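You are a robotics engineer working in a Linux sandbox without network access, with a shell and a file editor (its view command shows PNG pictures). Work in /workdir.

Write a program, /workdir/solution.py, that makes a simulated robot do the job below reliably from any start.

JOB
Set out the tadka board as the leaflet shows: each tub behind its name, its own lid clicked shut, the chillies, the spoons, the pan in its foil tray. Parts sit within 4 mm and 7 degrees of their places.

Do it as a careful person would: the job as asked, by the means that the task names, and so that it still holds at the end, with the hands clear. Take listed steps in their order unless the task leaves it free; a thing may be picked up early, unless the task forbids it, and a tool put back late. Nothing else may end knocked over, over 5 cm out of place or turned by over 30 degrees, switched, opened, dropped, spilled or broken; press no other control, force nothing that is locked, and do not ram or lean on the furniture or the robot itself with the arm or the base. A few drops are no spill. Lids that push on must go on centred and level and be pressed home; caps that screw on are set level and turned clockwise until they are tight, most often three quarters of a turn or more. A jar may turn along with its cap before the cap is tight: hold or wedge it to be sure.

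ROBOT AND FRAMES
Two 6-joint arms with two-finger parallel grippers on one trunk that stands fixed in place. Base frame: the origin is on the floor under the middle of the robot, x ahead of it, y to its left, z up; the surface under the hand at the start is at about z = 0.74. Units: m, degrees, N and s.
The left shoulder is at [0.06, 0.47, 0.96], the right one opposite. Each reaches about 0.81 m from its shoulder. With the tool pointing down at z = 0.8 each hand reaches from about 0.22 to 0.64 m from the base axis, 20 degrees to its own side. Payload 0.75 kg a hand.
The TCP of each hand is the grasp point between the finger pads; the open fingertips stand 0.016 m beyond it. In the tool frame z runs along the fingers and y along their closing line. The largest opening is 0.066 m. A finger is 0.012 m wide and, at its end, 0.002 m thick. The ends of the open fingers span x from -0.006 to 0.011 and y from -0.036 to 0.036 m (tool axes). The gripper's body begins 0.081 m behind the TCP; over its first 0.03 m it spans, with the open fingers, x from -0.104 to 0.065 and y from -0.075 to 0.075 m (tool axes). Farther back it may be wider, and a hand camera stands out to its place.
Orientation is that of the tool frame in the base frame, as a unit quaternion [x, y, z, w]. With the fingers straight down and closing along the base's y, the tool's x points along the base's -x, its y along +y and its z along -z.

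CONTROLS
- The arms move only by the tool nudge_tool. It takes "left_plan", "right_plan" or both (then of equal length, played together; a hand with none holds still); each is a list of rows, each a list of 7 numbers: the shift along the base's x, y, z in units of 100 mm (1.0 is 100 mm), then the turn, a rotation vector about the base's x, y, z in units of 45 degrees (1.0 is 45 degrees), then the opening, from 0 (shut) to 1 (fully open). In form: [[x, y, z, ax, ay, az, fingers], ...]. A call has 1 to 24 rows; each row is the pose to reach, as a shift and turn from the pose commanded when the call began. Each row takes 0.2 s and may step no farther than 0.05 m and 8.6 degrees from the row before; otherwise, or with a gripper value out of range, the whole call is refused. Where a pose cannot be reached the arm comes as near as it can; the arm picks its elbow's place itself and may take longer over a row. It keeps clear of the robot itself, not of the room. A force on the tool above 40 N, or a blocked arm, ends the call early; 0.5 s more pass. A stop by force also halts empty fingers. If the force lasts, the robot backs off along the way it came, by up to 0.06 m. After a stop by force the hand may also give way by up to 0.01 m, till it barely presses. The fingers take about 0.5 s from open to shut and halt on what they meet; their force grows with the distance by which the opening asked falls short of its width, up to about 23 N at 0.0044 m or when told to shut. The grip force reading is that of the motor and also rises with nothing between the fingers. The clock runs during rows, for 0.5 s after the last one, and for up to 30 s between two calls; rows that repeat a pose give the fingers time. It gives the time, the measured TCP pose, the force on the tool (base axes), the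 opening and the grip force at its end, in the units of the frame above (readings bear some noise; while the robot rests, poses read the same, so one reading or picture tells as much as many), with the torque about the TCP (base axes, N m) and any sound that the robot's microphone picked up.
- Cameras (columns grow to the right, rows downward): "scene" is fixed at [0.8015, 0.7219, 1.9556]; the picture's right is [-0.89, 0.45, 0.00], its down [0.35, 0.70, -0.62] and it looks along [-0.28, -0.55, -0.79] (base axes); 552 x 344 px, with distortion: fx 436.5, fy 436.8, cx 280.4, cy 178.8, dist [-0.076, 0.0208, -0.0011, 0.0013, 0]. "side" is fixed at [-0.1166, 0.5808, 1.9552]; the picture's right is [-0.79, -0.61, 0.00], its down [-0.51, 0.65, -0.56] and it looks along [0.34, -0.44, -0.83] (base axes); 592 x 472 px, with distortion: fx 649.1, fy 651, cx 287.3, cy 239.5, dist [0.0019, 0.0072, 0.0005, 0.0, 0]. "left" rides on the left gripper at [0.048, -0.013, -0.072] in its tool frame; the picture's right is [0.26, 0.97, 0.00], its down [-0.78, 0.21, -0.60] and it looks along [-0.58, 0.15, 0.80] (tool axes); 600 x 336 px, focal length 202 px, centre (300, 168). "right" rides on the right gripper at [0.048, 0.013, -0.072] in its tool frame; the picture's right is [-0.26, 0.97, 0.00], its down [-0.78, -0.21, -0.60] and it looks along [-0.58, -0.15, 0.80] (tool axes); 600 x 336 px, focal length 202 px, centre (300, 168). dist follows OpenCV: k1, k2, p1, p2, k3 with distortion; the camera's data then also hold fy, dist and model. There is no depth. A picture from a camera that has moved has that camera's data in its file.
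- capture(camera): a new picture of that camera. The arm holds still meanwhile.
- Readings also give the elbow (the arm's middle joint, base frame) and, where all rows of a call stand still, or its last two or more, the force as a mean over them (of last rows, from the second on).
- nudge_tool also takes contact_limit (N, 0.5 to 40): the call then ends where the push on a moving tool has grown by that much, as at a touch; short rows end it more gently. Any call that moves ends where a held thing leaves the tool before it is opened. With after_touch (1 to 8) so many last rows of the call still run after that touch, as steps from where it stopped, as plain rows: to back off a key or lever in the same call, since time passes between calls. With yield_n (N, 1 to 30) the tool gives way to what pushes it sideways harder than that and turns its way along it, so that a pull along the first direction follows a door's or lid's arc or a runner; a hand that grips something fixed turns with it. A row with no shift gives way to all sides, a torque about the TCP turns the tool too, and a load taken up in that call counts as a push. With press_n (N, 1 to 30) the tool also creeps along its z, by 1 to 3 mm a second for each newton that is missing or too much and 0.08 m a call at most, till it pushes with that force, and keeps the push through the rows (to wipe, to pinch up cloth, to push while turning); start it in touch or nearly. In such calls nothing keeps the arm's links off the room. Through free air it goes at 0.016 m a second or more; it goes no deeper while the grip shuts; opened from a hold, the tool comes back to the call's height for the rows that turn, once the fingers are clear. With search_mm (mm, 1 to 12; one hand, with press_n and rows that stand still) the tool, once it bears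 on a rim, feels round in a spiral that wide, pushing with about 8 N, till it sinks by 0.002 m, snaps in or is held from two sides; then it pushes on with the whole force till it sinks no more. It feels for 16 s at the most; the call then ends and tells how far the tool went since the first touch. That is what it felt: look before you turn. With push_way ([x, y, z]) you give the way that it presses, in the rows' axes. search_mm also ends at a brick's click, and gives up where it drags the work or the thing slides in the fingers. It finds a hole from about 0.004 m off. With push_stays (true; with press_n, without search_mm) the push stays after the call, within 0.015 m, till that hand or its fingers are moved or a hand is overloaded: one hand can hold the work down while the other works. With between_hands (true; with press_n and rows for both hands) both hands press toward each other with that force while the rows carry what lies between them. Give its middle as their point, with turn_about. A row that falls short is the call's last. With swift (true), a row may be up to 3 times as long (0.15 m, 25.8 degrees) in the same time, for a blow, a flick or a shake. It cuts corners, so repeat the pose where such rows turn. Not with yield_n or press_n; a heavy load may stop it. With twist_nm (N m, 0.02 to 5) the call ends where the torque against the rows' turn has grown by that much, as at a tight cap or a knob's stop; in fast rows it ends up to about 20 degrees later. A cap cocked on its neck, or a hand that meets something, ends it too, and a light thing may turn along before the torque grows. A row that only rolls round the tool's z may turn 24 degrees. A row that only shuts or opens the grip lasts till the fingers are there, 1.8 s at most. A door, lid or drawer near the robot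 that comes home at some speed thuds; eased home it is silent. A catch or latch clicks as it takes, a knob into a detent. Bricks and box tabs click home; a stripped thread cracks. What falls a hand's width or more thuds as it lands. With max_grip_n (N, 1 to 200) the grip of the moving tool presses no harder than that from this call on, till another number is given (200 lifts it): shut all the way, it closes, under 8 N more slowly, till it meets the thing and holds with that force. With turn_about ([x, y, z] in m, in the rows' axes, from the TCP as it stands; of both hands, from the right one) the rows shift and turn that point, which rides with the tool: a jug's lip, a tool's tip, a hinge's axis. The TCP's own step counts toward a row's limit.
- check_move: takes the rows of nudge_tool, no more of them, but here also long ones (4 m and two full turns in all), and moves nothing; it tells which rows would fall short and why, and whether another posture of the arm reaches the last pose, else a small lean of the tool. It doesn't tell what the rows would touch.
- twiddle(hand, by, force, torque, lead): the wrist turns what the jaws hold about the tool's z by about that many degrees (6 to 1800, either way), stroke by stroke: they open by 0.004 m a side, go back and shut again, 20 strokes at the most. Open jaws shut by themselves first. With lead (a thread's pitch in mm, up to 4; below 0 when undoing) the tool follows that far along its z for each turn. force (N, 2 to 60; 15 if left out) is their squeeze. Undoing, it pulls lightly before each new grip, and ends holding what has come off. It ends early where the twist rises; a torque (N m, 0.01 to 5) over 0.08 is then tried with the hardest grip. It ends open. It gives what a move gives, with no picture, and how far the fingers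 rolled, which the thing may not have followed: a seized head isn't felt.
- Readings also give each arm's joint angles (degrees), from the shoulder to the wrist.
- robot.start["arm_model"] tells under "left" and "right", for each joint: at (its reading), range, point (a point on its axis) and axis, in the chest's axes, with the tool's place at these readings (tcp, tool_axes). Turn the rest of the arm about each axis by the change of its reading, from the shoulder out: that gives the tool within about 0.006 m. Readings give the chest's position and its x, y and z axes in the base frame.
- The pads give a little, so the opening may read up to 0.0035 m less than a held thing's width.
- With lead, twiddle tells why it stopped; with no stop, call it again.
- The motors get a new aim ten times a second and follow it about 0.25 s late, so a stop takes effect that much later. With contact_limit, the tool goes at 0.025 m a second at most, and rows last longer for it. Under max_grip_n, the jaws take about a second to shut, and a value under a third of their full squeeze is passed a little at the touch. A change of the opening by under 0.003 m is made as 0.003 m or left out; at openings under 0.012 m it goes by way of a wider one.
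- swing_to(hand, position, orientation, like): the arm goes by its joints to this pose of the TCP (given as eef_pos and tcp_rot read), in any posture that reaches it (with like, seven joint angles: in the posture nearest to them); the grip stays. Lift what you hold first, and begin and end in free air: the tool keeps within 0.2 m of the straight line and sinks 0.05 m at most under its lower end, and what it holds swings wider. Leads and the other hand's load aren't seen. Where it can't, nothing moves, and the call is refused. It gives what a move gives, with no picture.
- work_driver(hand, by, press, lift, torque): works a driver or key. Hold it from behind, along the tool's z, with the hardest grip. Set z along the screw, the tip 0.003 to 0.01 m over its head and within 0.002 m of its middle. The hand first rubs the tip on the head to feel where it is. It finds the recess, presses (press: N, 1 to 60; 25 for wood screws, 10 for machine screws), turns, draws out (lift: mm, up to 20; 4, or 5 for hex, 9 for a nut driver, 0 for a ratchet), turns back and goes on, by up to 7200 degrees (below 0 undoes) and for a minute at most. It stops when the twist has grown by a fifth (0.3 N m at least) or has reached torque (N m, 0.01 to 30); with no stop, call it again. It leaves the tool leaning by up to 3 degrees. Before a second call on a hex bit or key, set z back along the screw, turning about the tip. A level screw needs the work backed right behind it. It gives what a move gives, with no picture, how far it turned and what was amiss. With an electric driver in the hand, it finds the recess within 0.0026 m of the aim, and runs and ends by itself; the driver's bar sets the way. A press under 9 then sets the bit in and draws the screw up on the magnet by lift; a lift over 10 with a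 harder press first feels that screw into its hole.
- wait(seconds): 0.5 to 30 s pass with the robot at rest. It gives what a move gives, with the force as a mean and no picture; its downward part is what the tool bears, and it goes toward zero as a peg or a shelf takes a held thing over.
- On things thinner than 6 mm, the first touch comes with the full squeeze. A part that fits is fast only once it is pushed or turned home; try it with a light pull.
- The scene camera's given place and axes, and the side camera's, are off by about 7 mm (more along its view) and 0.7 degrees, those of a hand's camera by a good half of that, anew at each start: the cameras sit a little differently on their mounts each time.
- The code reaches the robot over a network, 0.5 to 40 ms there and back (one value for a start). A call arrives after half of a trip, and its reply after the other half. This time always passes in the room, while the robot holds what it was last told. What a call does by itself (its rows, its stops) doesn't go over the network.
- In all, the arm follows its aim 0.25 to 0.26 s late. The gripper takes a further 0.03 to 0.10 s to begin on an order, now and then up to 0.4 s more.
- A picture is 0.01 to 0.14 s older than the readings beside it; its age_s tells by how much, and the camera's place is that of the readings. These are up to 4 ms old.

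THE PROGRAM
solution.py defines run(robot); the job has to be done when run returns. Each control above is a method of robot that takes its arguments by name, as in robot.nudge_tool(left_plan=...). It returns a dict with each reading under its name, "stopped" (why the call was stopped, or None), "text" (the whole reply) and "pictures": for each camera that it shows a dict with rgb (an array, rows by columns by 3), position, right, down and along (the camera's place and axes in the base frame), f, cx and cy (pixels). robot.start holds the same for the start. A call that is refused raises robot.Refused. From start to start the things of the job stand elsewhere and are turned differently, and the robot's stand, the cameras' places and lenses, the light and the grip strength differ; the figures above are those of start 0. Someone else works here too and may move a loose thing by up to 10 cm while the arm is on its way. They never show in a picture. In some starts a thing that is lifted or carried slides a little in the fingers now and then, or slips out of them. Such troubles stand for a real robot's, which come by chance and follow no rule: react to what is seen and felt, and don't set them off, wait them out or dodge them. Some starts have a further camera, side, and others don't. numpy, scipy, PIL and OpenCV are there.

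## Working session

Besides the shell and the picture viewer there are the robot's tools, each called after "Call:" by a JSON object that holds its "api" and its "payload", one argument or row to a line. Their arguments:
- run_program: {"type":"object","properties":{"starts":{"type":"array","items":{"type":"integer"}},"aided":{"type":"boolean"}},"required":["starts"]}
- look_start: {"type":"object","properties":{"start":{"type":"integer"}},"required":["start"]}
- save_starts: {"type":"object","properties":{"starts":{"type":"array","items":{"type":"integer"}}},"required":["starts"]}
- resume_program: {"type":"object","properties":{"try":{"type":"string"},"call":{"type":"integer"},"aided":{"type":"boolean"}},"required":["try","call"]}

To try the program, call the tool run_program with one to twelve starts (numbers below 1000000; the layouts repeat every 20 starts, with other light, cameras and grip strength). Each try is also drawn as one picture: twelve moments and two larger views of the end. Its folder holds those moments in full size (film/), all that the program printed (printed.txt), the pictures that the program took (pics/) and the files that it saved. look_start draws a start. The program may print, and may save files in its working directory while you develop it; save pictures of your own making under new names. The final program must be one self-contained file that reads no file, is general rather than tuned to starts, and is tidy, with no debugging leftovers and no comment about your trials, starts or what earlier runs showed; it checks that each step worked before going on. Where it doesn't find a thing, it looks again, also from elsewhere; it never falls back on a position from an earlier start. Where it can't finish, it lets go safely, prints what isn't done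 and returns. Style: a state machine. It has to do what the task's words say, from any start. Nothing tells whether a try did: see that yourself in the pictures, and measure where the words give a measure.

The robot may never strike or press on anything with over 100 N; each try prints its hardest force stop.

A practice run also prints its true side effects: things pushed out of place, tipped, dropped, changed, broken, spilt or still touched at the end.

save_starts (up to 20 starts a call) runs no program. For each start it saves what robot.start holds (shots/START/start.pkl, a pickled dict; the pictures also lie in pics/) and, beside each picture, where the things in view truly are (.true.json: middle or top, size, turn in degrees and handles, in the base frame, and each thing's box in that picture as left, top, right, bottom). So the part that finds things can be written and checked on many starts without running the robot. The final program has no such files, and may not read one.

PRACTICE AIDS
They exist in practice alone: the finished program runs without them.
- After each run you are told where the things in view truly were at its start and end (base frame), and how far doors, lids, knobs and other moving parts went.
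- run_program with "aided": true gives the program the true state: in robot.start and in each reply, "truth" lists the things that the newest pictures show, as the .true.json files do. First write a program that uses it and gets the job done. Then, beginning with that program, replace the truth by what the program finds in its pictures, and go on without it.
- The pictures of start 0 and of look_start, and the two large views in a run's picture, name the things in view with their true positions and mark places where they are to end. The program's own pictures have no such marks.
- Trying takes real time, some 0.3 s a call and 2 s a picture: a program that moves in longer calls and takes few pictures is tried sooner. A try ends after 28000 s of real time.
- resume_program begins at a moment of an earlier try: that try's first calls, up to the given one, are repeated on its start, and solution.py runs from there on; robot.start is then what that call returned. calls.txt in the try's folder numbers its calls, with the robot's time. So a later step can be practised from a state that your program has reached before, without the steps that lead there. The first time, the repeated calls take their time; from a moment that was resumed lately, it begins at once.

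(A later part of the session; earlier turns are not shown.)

```bash
cd /workdir/dev; sed -i "s/r'COAX foil tray #(\\\\d+).\*?CHECK foil tray #(\\\\d+)'/r'(?:COAX|CHECK) foil tray #(\\\\d+)(?=[^A-Z]*CHECK foil tray #(\\\\d+))'/" pk2.py; sed -i "s/board=\[r for r in R if a<=r\['call'\]<=b\]\[0\]/board=[r for r in R if a<=r['call']<=b][-1]/" pk2.py; python3 pk2.py 076; python3 calls.py 076_start109 238 262 foil | cut -c1-190; python3 calls.py 076_start108 170 184 foil | cut -c1-190;  grep -A2 "CHECK" ../runs/076_start108/log.txt
```

```text
101 0.8 1.7 2.1 1.6 <10.2 z8.4 t5> <4.3 z12.8 t5> | 0.3 -1.5 -5.0 -4.6 <8.3 z6.9 t0> <5.7 z9.4 t0> | -0.4 <8.8 z6.3 t0> <11.3 z9.4 t0> |
103 -0.1 -1.5 -4.1 -4.2 <9.4 z8.2 t6> <9.8 z11.6 t5> | -4.4 -4.6 -2.4 0.4 <7.7 z7.9 t5> <9.7 z11.1 t5> | -1.7 -2.9 -1.8 -2.7 <3.6 z9.3 t4> <8.8 z9.8 t4> |
107 0.1 -0.9 -0.2 -6.8 <7.8 z8.1 t6> <10.6 z11.1 t6> | -2.3 3.7 -0.8 -3.8 <8.2 z7.4 t0> <9.5 z8.8 t0> | -0.1 <4.5 z7.2 t0> <8.5 z8.2 t0> |
109 0.2 -3.9 -5.7 -7.4 <8.9 z8.0 t7> <7.7 z12.9 t7> | -0.7 -6.1 -7.7 -3.6 <6.3 z7.6 t6> <1.9 z10.5 t6> | -2.7 2.3 -7.1 -9.2 <6.1 z7.4 t5> <8.5 z7.5 t0> |
110 -0.0 2.3 5.6 5.0 <11.2 z8.2 t0> <5.7 z13.0 t0> | -0.5 2.8 <10.7 z6.6 t0> <11.2 z11.3 t0> | -0.1 -2.3 <11.5 z6.7 t0> <6.3 z11.1 t0> |
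112 -0.1 -3.1 -5.0 <7.3 z7.6 t5> <8.7 z10.0 t5> | -1.0 -1.2 0.2 <10.9 z7.8 t5> <10.3 z11.4 t5> | -1.4 1.2 -6.1 -9.6 <4.7 z10.3 t4> <-0.2 z13.5 t4> |
112 -0.2 -0.5 -0.3 -1.5 <10.2 z8.7 t7> <6.3 z9.8 t5> | -3.3 0.3 <4.8 z7.8 t5> <8.4 z8.3 t5> | -1.3 -0.9 -6.5 -8.5 <5.6 z7.4 t5> <5.2 z8.1 t4> |
112 -0.8 0.9 3.0 1.5 <8.8 z10.3 t5> <9.3 z16.5 t5> | -0.6 -6.5 1.0 -2.7 <9.7 z8.1 t4> <8.6 z12.3 t0> | 1.3 2.4 <9.5 z7.4 t0> <9.6 z12.4 t0> |
114 24.9 -6.1 25.9 -0.5 <25.4 z8.2 t4> <-23.5 z8.1 t4> | 10.4 3.5 -1.2 -1.5 <14.8 z6.6 t0> <3.3 z9.6 t0> | 31.8 -4.8 <31.1 z6.5 t0> <-0.6 z9.1 t0> |
115 -0.1 -0.4 4.4 3.8 <9.0 z8.9 t7> <8.9 z12.8 t6> | -0.0 -1.7 -7.5 -7.1 <8.6 z7.8 t5> <10.0 z9.4 t0> | -0.5 <6.9 z6.8 t0> <8.9 z10.0 t0> |
116 -0.1 0.2 -4.4 -3.6 <8.1 z7.8 t0> <8.0 z11.0 t0> | -0.0 0.4 1.3 1.2 <9.3 z6.6 t0> <7.6 z10.5 t0> | -0.0 1.8 <8.4 z7.0 t0> <5.7 z11.1 t0> |
118 -0.5 3.8 2.2 1.3 <10.3 z9.1 t6> <6.2 z13.3 t5> | 0.3 -0.7 -3.1 -8.3 <9.6 z7.9 t6> <9.4 z8.9 t5> | -1.7 1.9 -1.7 -8.7 <8.6 z7.6 t4> <9.8 z8.3 t0> 1.6 |
lever 0.2044278273593556 0.06566503892944131
238 capture
239 l 1 d [7.4 3.3 2.4] pos [327.3 101.9 814.1] F [3.4, -3.0, -2.1] w 3.4 g 3.1 [363.  57. 795.] 103.0 5  
240 capture
241 l 1 d [0.9 0.4 0.8] pos [327.3 102.  815.1] F [2.5, -3.8, -3.4] w 3.4 g 2.2 [363.  56. 797.] 103.0 5  
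242 l 1 d [ 0.2 -1.3 -8.1] pos [328.7 101.5 815.7] F [-3.6, 1.9, -0.1] w 3.4 g 2.6 [364.  56. 798.] 103.0 5  
243 l 1 d [-3.2  3.5 -1.7] pos [327.3 102.6 814.5] F [0.5, -1.3, -1.1] w 3.4 g 2.7 [363.  57. 796.] 103.0 5  
244 l 1 d [ 4.5 -4.1  4.8] pos [328.1 101.9 815.3] F [-2.5, 1.7, -0.4] w 3.4 g 2.0 [363.  56. 797.] 103.0 5  
245 l 4 d [ -4.4   4.3 -22. ] pos [328.9 102.4 800.6] F [0.6, -0.4, 0.7] w 3.4 g 2.0 [364.  56. 783.] 103.0 5  
246 l 3 d [ 0.4  0.2 -9.1] pos [328.4 102.9 791.5] F [-0.5, -1.5, 1.2] w 3.1 g 2.4 [363.  57. 775.] 103.0 7  
247 l 2 d [0. 0. 0.] pos [328.3 102.2 791. ] F [1.5, 0.4, 1.2] w 24.1 g 0.1 [362.  57. 772.] 102.0 7  
248 l 4 d [ 6.9 15.9 57.9] pos [333.6 117.4 838.3] F [3.3, -2.4, -2.3] w 24.1 g 0.0 [362.  57. 772.] 102.0 7  
249 l 1 d [0. 0. 0.] pos [333.7 118.4 838.3] F [3.9, -2.9, -1.8] w 65.5 g 0.1 [362.  57. 772.] 102.0 7  
250 capture
251 l 8 d [42.1 -4.4 22. ] pos [374.9 115.3 867.1] F [-2.6, 1.6, -0.2] w 65.5 g 0.1 [362.  57. 772.] 102.0 7  
252 capture
253 l 16 d [-75.7 -46.5  -7.9] pos [302.1  71.5 859. ] F [-1.5, 2.9, 0.1] w 65.5 g 0.0 [362.  57. 772.] 102.0 7  
254 capture
255 l 10 d [ 34.4  10.4 -29.1] pos [334.4  80.1 830.6] F [-4.0, 2.6, 0.1] w 65.5 g 0.0 [362.  57. 772.] 102.0 7  
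256 capture
257 l 2 d [0. 0. 0.] pos [335.5  79.9 830.7] F [-0.4, 0.7, 0.8] w 0.0 g 0.1 [362.  57. 772.] 102.0 7  
258 l 8 d [ -6.3   4.1 -58.7] pos [332.5  82.5 775.3] F [0.9, -0.1, 1.9] w 0.0 g 0.2 [362.  57. 772.] 102.0 7  
259 l 1 d [ 3.2 -2.6  9.9] pos [332.4  82.5 774.9] F [1.4, -2.7, -0.8] w 0.0 g 0.1 [361.  57. 772.] 102.0 6  
260 l 1 d [-2.6  2.2 -7.3] pos [332.   82.4 774.7] F [2.1, -2.9, 6.3] w 0.0 g 0.1 [362.  57. 771.] 102.0 6  
261 l 1 d [-0.9  2.  -4. ] pos [330.7  82.6 776.3] F [-0.2, 0.4, 4.0] w 0.0 g 0.0 [361.  57. 772.] 104.0 4 stopped in row 1 (left hand): the force  
262 l 1 d [0. 0. 0.] pos [330.6  82.5 776.4] F [-1.1, 0.7, 2.5] w 0.0 g 0.1 [361.  57. 773.] 104.0 4  
170 l 1 d [-1.7  4.  -8.9] pos [322.5 100.2 812. ] F [1.1, -0.1, 1.6] w 3.1 g 4.1 [367.  52. 796.] 101.0 7  
171 l 1 d [ 2.9 -4.1  2. ] pos [322.6  99.8 809.4] F [-2.5, 2.2, 1.2] w 3.1 g 4.0 [367.  52. 794.] 101.0 6  
172 capture
173 l 1 d [-3.8  0.2  6.3] pos [321.2  99.6 807.3] F [2.7, -3.1, -2.4] w 3.1 g 3.7 [366.  52. 793.] 101.0 7  
174 l 3 d [ -2.9   1.9 -25. ] pos [320.   99.8 794.2] F [0.3, -0.6, 1.7] w 3.1 g 3.8 [365.  52. 779.] 101.0 7  
175 l 3 d [ 2.9 -1.5 -6.9] pos [320.2  99.4 787.1] F [-2.4, 2.8, 5.0] w 3.1 g 3.1 [365.  52. 775.] 100.0 10  
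176 l 2 d [0. 0. 0.] pos [320.7  99.6 786.9] F [1.3, -1.3, -0.3] w 23.8 g 0.0 [365.  52. 774.] 101.0 9  
177 l 4 d [ 3.7 22.8 56. ] pos [324.7 118.9 832.7] F [2.4, -2.9, -2.7] w 23.8 g 0.1 [365.  52. 774.] 101.0 9  
178 l 1 d [0. 0. 0.] pos [324.6 119.1 832.7] F [-1.7, 0.5, 1.2] w 65.9 g 0.0 [365.  52. 774.] 101.0 9  
179 capture
180 l 9 d [49.5 -5.8 21.1] pos [372.  114.8 861. ] F [-3.1, 2.7, 0.3] w 65.9 g 0.1 [365.  52. 774.] 101.0 9  
181 capture
182 l 17 d [-63.3 -48.6   0.8] pos [312.   68.2 860.7] F [-1.6, 3.7, 0.8] w 65.9 g 0.0 [365.  52. 774.] 101.0 9  
183 capture
CHECK foil tray #177 t294
  refit foil tray p37 ok 0.63/265 0.72/260 0.56/305 0.58/257 0.53/296 0.53/257 0.56/286 0.54/257 0.54/291 0.56/271 0.50/307 0.57/304 0.51/317 0.50/307 0.54/313 0.59/298 0.59/315 0.47/272 0.53/302 change r[ 1.   1.1 67.5] s[-1.3 -0.6 -0.8] miss r[-1.4  0.2  0. ] s[ 0.6 -1.3 -0.8] 
real 478s
```

```bash
cd /workdir/dev; cat > b1.py <<'E'
from util import *
run='076_start108'; ims=[]; R,L,F=rec(run); f=Foil(); V=[vw(run,n) for n in (35,36,37)]; B=V[-1].r['board']
seat=B@f.goal; fits=[]
for tilt in (0,3,6,8,9,10,12):
  for low in (225,250,200):
    g=seat@f.dipped(low*DEG,tilt,-2*(tilt>0),0); ft=fit_thing(f,g,V,[],0,f.leeway+SLANT); m=twist_between(f.goal,inverse(B)@ft.place); fits.append(ft)
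    print(tilt,low,'%.2f/%d merit %.0f'%(ft.share,ft.seen,ft.merit),(m[:3]/DEG).round(1),(m[3:]/MM).round(1))
for ft in (fits[0],fits[12]):
  for v in V: ims.append(overlay(v,f,ft.place,.17,450))
sheet('p',ims,3)
E
python3 b1.py
```

```text
0 225 0.56/392 merit 121 [-0.9  0.6  0. ] [ 0.2 -1.  -0.3]
0 250 0.56/392 merit 121 [-0.9  0.6  0. ] [ 0.2 -1.  -0.3]
0 200 0.56/392 merit 121 [-0.9  0.6  0. ] [ 0.2 -1.  -0.3]
3 225 0.54/389 merit 116 [ 2.7 -3.   0. ] [2.  0.8 4. ]
3 250 0.54/389 merit 112 [ 3.7 -1.  -0. ] [0.5 1.5 3.8]
3 200 0.55/387 merit 117 [ 2.1 -3.3 -0. ] [2.2 0.5 3.4]
6 225 0.70/385 merit 188 [ 6.5 -4.8 -0.1] [2.3 2.5 7.2]
6 250 0.77/385 merit 229 [ 6.8 -3.7  0.1] [2.2 2.4 7.8]
6 200 0.60/386 merit 137 [ 4.6 -5.6 -0.1] [2.5 2.2 5.9]
8 225 0.66/383 merit 167 [ 7.  -5.4 -0.1] [2.  2.7 7.6]
8 250 0.78/385 merit 232 [ 7.1 -3.7  0.1] [2.3 2.4 8. ]
8 200 0.61/383 merit 140 [ 5.  -7.3 -0.2] [1.9 2.8 7.9]
9 225 0.65/383 merit 160 [ 7.8 -6.3 -0.1] [1.9 2.6 7.8]
9 250 0.78/386 merit 233 [ 7.1 -3.9  0.1] [2.4 2.4 8. ]
9 200 0.56/382 merit 119 [ 4.4 -7.9 -0.1] [1.7 2.3 8.6]
10 225 0.63/383 merit 151 [ 8.6 -6.1 -0.2] [1.9 2.6 8.1]
10 250 0.79/388 merit 243 [ 8.7 -5.   0.1] [2.6 2.9 8.8]
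10 200 0.57/382 merit 126 [ 4.1 -7.6 -0.1] [ 0.3  1.3 10. ]
12 225 0.59/384 merit 132 [ 7.5 -8.1  0. ] [ 1.6  0.4 11.2]
12 250 0.61/387 merit 144 [11.1 -3.3 -0.1] [ 0.2  0.9 10.9]
12 200 0.55/379 merit 115 [  5.7 -10.1  -0.2] [ 0.9  1.6 11. ]
```

View /workdir/view/p.png

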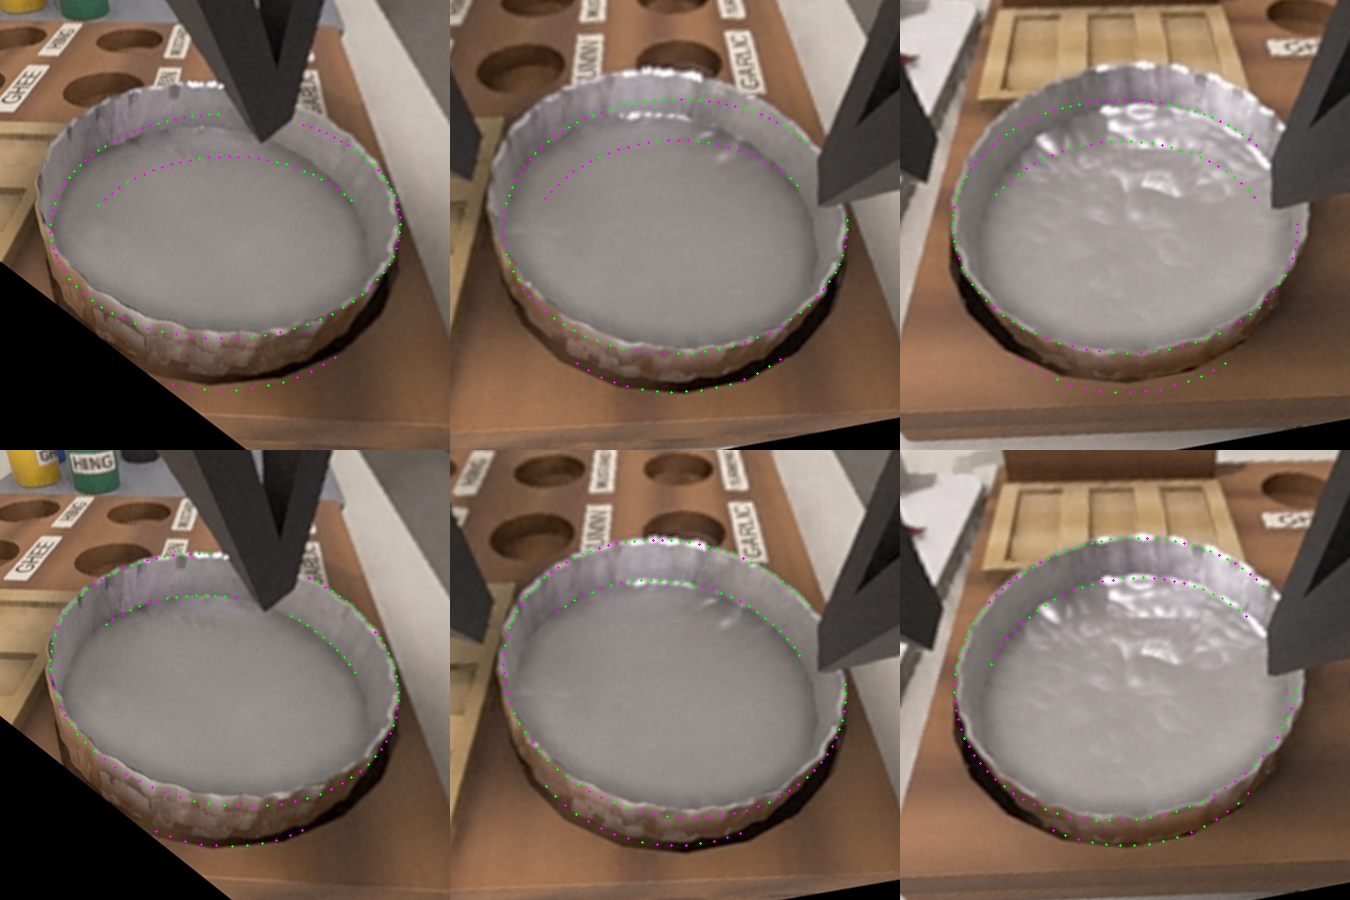

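```bash
cd /workdir
cd dev; python3 - <<'E'
from ed import sub
sub('26_','''        self.seats += [self.goal @ self.dipped(low, tilt, shift, 0) for low in np.arange(8) * 45 * DEG
                       for tilt, shift in ((6, 0), (10, -10))]''','''        lows = self.LOW_SIDE + np.radians([0, 20, -20, 45, -45, 90, -90, 135, -135, 180])
        self.seats += [self.goal @ self.dipped(low, tilt, shift, 0) for low in lows
                       for tilt, shift in ((5.5, 0), (7.5, -2), (9.5, -4), (11, -10))]''')
E
cd ..; python3 - <<'E'
s=open('exp/x22.py').read()
s=s[:s.index('Foil.POKES=')]
s=s.replace("Job.inspect=lambda s: State.END","def _end(s):\n    s.scene.steps=[]; return State.END\nJob.inspect=_end")
s+='''
def _bd(s): return np.array(_T(s,'board')['centre'][:2])*1000
def _pk(foil,side,skew,flip,radius,level):
    out = bearings(side)
    rotation = from_rotvec(np.cross(out, UP) * (14 * DEG + abs(skew) / 3)) @ tool_rotation(side + math.pi + skew, 0)
    return foil.goal @ pose((radius * out + level * UP) * MM, rotation) @ pose(-FINGER_EDGES[1])
def _coax(self):
    foil, scene = self.part, self.scene
    self.tries[foil, State.COAX] += 1
    n=self.tries[foil, State.COAX]; _log(f'COAX foil tray #{len(self.robot.log)-1}')
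    if n>3: return _end(self)
    side=foil.LOW_SIDE+[0,10,20,0][n]*DEG
    out=scene.board.place[:3,:3]@bearings(side)
    options = [(arm, skew) for arm in self.arms for skew in (0, -15, 15, -30, 30)]
    scores=[]
    for arm,skew in options:
        t=scene.board.place@_pk(foil,side,skew*DEG,0,57,7)
        soft=abs(np.cross(unit((t[:3,3]-shoulder(arm.hand))*(1,1,0)),out)[2])
        scores.append(ease(arm,t[None],0.0,[],scene.obstacles(foil))[0]/(15+abs(skew))*(soft**4+.001))
    arm, sk = options[np.argmax(scores)]
    self.transfer.arm = arm
    self.take_turn(arm)
    P=lambda r,z: scene.board.place@_pk(foil,side,sk*DEG,0,r,z)
    self.travel(arm, raised(P(46,24), 0.04))
    self.look(arm)
    arm.set_opening(0.0, rows=2, max_grip_n=10)
    o=[arm.hand[0],sk,_ft(self)]; b0=_bd(self)
    arm.move(P(46,24),P(50,12), stride=0.012, free=False)
    arm.settle(P(51,11), 1.5 * MM, 1 * MM, 2)
    dz=0
    for f,z in ((.6,11),(1,8.5),(1,7),(2,7),(3,7),(4,7),(2,7),(.3,8)):
        with contextlib.suppress(Slip):
            arm.move(P(57,z+dz), stride=0.01, free=False, push=f*out)
        zz=apply(inverse(scene.board.place@foil.goal)@arm.tool,FINGER_EDGES[1])[2]/MM
        dz=np.clip(dz+.6*(z-zz),-2,2)
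        o+=[f'|{f}',_tip(self,arm),_ft(self)]
    with contextlib.suppress(Slip):
        arm.move(P(52,10),P(46,24), stride=0.008, free=False); o+=['|',_ft(self)]
    print('P',*o,'board',(_bd(self)-b0).round())
    self.calibration.loosen_board(2 * MM)
    arm.move(raised(P(46,24), 0.04), stride=0.02)
    return State.CHECK
Job.coax=_coax
'''
open('exp/x23.py','w').write(s)
E
python3 dev/build.py dev/trace.py exp/x23.py; cd dev; cat > b1.py <<'E'
from util import *
exec(open('../exp/x23.py').read().split('def _bd')[1].split('def _coax')[0].split('\n',1)[1])
for run in ('076_start101','076_start110','076_start107','076_start114','076_start112'):
    S=pickle.load(open(f'/workdir/runs/{run}/snap.pkl','rb')); j=snap(run,len(S)-1); sc=j.scene; foil=sc.foil; side=235*DEG; out=sc.board.place[:3,:3]@bearings(side)
    for arm in j.arms:
        r=[]
        for skew in (0,-15,15,-30,30):
            t=sc.board.place@_pk(foil,side,skew*DEG,0,57,7); r.append(ease(arm,t[None],0.,[],sc.obstacles(foil))[0])
        print(run,arm.hand,'soft %.2f'%abs(np.cross(unit((t[:3,3]-shoulder(arm.hand))*(1,1,0)),out)[2]),np.round(r,2),(arm.joints(t)/DEG).round())
E
python3 b1.py; cd ..; python3 dev/build.py dev/trace.py exp/x23.py
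```

```text
076_start101 left soft 0.35 [1. 1. 1. 1. 1.] [-51.  49.  74.  -8.  81. -45.]
076_start101 right soft 0.98 [-0. -0. -0. -0. -0.] [58. 79.  8. 28. 87. 63.]
076_start110 left soft 0.36 [1.   0.99 1.   0.32 0.45] [-53.  62.  47.  -8.  95. -46.]
076_start110 right soft 0.99 [0.84 0.94 0.81 1.   0.76] [53. 65. 41. 27. 76. 56.]
076_start107 left soft 0.30 [1. 1. 1. 1. 1.] [-49.  48.  75.  -5.  79. -46.]
076_start107 right soft 0.99 [-0. -0. -0. -0. -0.] [57. 79. -7. 26. 89. 62.]
076_start114 left soft 0.83 [1. 1. 1. 1. 1.] [ -63.   54.   63.  -27.   54. -133.]
076_start114 right soft 0.16 [1. 1. 1. 1. 1.] [ 61.  48.  75.   4.  83. -28.]
076_start112 left soft 0.29 [1. 1. 1. 1. 1.] [-48.  55.  61.  -6.  88. -44.]
076_start112 right soft 0.99 [-0. -0. -0. -0. -0.] [55. 79. -2. 25. 90. 66.]
```

```bash
cd /workdir/dev; cat > b1.py <<'E'
from util import *
L=rec('076_start103')[1]
for i in range(len(L)-32,len(L)-6):
    n,k,r=L[i]
    if n!='nudge_tool' or not k.get('left_plan'): continue
    q=readq('left',r); T,J=forward('left',q); M,F=np.array(r['left_ft_torque']),np.array(r['left_contact_force'])
    print(i,len(k['left_plan']),'z %.1f'%(r['left_eef_pos'][2]*1000),F,M,'tau',np.r_[M,F]@J,'alt',np.r_[-M,F]@J)
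E
python3 b1.py; grep -n "def forward" -A22 ../src/10_geometry.py
```

```text
154 10 z 828.6 [-3.2  4.5  0.2] [-0.11 -0.03  0.04] tau [ 0.06  0.52  1.63 -0.04  0.97 -0.03] alt [-0.02  0.74  1.84  0.06  1.19  0.03]
156 2 z 828.4 [-1.1  1.2  0.4] [-0.02 -0.01  0.02] tau [-0.07  0.01  0.41 -0.05  0.31 -0.02] alt [-0.11  0.05  0.45 -0.03  0.35  0.02]
157 8 z 774.3 [ 0.6 -0.2  1.2] [0.04 0.04 0.  ] tau [ 0.17 -0.59 -0.37  0.06  0.01  0.  ] alt [ 0.17 -0.7  -0.48  0.08 -0.1  -0.  ]
158 1 z 773.6 [0.1 0.3 3.6] [0.1  0.03 0.04] tau [ 0.16 -1.51 -0.57  0.06  0.31 -0.05] alt [ 0.08 -1.71 -0.77  0.04  0.11  0.05]
159 1 z 773.5 [-1.3  3.   5.1] [-0.02 -0.01  0.01] tau [ 0.33 -1.76  0.08  0.12  0.84 -0.01] alt [ 0.31 -1.72  0.12  0.14  0.89  0.01]
160 1 z 773.3 [-0.2  3.8  5.1] [ 0.03 -0.06  0.  ] tau [ 0.94 -1.75  0.09  0.44  0.85 -0.02] alt [ 0.94 -1.73  0.11  0.33  0.88  0.02]
161 4 z 773.1 [ 6.6 -7.3 -1.4] [0.02 0.03 0.03] tau [ 0.53 -1.17 -3.22  0.17 -1.93 -0.03] alt [ 0.47 -1.23 -3.29  0.23 -2.    0.03]
162 1 z 776.5 [ 6.2 -6.5 -1.8] [-0.17 -0.11  0.01] tau [ 0.57 -1.02 -3.05  0.21 -2.01 -0.01] alt [ 0.55 -0.62 -2.64  0.24 -1.61  0.01]
163 4 z 788.1 [ 0.7  0.4 -1.4] [-0.06 -0.05  0.02] tau [ 0.39  0.56  0.19  0.15 -0.16 -0.02] alt [ 0.35  0.71  0.34  0.16 -0.01  0.02]
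164 10 z 774.9 [ 0.3  1.3 11.2] [ 0.09  0.1  -0.02] tau [ 0.43 -4.88 -1.89  0.03  0.81  0.01] alt [ 0.47 -5.14 -2.15  0.05  0.54 -0.01]
165 1 z 774.4 [-1.3  2.4  8.5] [-0.04 -0.05 -0.05] tau [ 0.08 -3.49 -0.87  0.02  0.85  0.05] alt [ 0.18 -3.36 -0.74 -0.07  0.97 -0.05]
166 1 z 773.9 [0.  0.7 4.5] [ 0.1   0.08 -0.01] tau [ 0.17 -1.85 -0.61  0.02  0.44  0.  ] alt [ 0.19 -2.1  -0.87  0.02  0.18 -0.  ]
167 1 z 774.0 [ 2.3 -1.8  9. ] [ 0.07  0.04 -0.02] tau [ 0.39 -4.61 -2.8   0.02 -0.08  0.01] alt [ 0.43 -4.77 -2.96 -0.02 -0.24 -0.01]
168 5 z 772.2 [ 6.4 -4.6  0.2] [0.04 0.04 0.01] tau [ 1.28 -1.44 -2.7   0.37 -1.41 -0.01] alt [ 1.26 -1.55 -2.81  0.4  -1.52  0.01]
169 1 z 775.5 [ 7.1 -5.1 -2. ] [-0.08 -0.03  0.  ] tau [ 1.4  -0.7  -2.67  0.44 -1.8   0.01] alt [ 1.4  -0.54 -2.51  0.48 -1.64 -0.01]
170 4 z 788.5 [-1.   0.9 -1.6] [-0.08 -0.03  0.02] tau [-0.13  0.89  0.72 -0.05  0.11 -0.01] alt [-0.17  1.06  0.88  0.01  0.27  0.01]
171 10 z 774.8 [ 0.8 -0.4  7.4] [ 0.13  0.07 -0.03] tau [ 0.16 -3.39 -1.64  0.11  0.35  0.02] alt [ 0.22 -3.68 -1.94  0.05  0.06 -0.02]
172 1 z 773.2 [0.  0.6 7.5] [ 0.13  0.05 -0.01] tau [ 0.15 -3.21 -1.22  0.1   0.59  0.  ] alt [ 0.17 -3.48 -1.49  0.03  0.32 -0.  ]
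173 1 z 773.2 [ 0.6 -1.1 13.1] [-0.02  0.01  0.  ] tau [-0.07 -6.25 -3.13 -0.05  0.38  0.  ] alt [-0.07 -6.23 -3.1  -0.02  0.4  -0.  ]
174 1 z 773.6 [ 1.   0.3 13.7] [-0.02 -0.04  0.04] tau [ 0.49 -6.39 -2.96  0.17  0.55 -0.04] alt [ 0.41 -6.31 -2.88  0.18  0.63  0.04]
175 4 z 774.2 [ 3.2 -4.2  4.2] [0.06 0.05 0.03] tau [ 0.1  -2.8  -2.67  0.   -0.75 -0.03] alt [ 0.04 -2.95 -2.83  0.05 -0.9   0.03]
176 1 z 774.6 [ 5.2 -6.3 -1.1] [-0.09 -0.15  0.01] tau [ 0.26 -1.17 -2.88  0.15 -1.79 -0.03] alt [ 0.24 -0.85 -2.56  0.05 -1.47  0.03]
177 4 z 787.3 [-1.6  0.6 -2.5] [-0.06 -0.08  0.  ] tau [-0.44  1.31  0.92 -0.16  0.06 -0.01] alt [-0.44  1.5   1.11 -0.21  0.25  0.01]
178 4 z 823.8 [ 0.2 -1.1 -2.1] [-0.05 -0.07 -0.02] tau [-0.24  0.75  0.05 -0.06 -0.38  0.01] alt [-0.2   0.91  0.22 -0.13 -0.22 -0.01]
151:def forward(hand, q):
152-    """The tool's pose and its Jacobian (turn, then shift) at the joint angles q."""
153-    waist = rot_z(q[0])
154-    upper = waist @ rot_y(q[1])
155-    fore = upper @ rot_y(q[2])
156-    rolled = fore @ rot_z(q[3])
157-    tool = rolled @ rot_y(q[4]) @ rot_z(q[5])
158-    root = shoulder(hand)
159-    elbow = root + upper @ UPPER_ARM
160-    wrist = elbow + fore[:, 2] * FOREARM
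161-    tcp = wrist + tool[:, 2] * WRIST_TO_TCP
162-    axes = np.array([waist[:, 2], waist[:, 1], waist[:, 1], fore[:, 2], rolled[:, 1], tool[:, 2]])
163-    levers = tcp - np.array([root, root, elbow, wrist, wrist, wrist])
164-    return pose(tcp, tool), np.vstack([axes.T, np.cross(axes, levers).T])
165-
166-
167-def joints_for(hand, tools):
168-    """The elbow-up joint angles for tool poses; out of reach the elbow angle falls below its bend."""
169-    x, y, z = np.moveaxis(tools[..., :3, 3] - tools[..., :3, 2] * WRIST_TO_TCP - shoulder(hand), -1, 0)
170-    cosine = (x * x + y * y + z * z - UPPER_LENGTH ** 2 - FOREARM ** 2) / (2 * UPPER_LENGTH * FOREARM)
171-    bend = np.arccos(np.clip(cosine, -1, 1))
172-    upper = np.arctan2(np.hypot(x, y), z) - np.arctan2(FOREARM * np.sin(bend), UPPER_LENGTH + FOREARM * np.cos(bend))
173-    waist = np.arctan2(y, x)
```

```bash
cd /workdir; ls; wc -l src/*.py
```

```text
__pycache__
dev
exp
log.txt
pics
runs
shots
solution.py
src
src_v1
src_v2
start0
tools
view
   186 src/10_geometry.py
   364 src/20_vision.py
    72 src/24_gripper.py
    43 src/25_board.py
   427 src/26_things.py
   371 src/30_arm.py
    98 src/40_find.py
   149 src/45_scene.py
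   140 src/50_plan.py
    83 src/55_drag.py
   561 src/60_job.py
  2494 total
```

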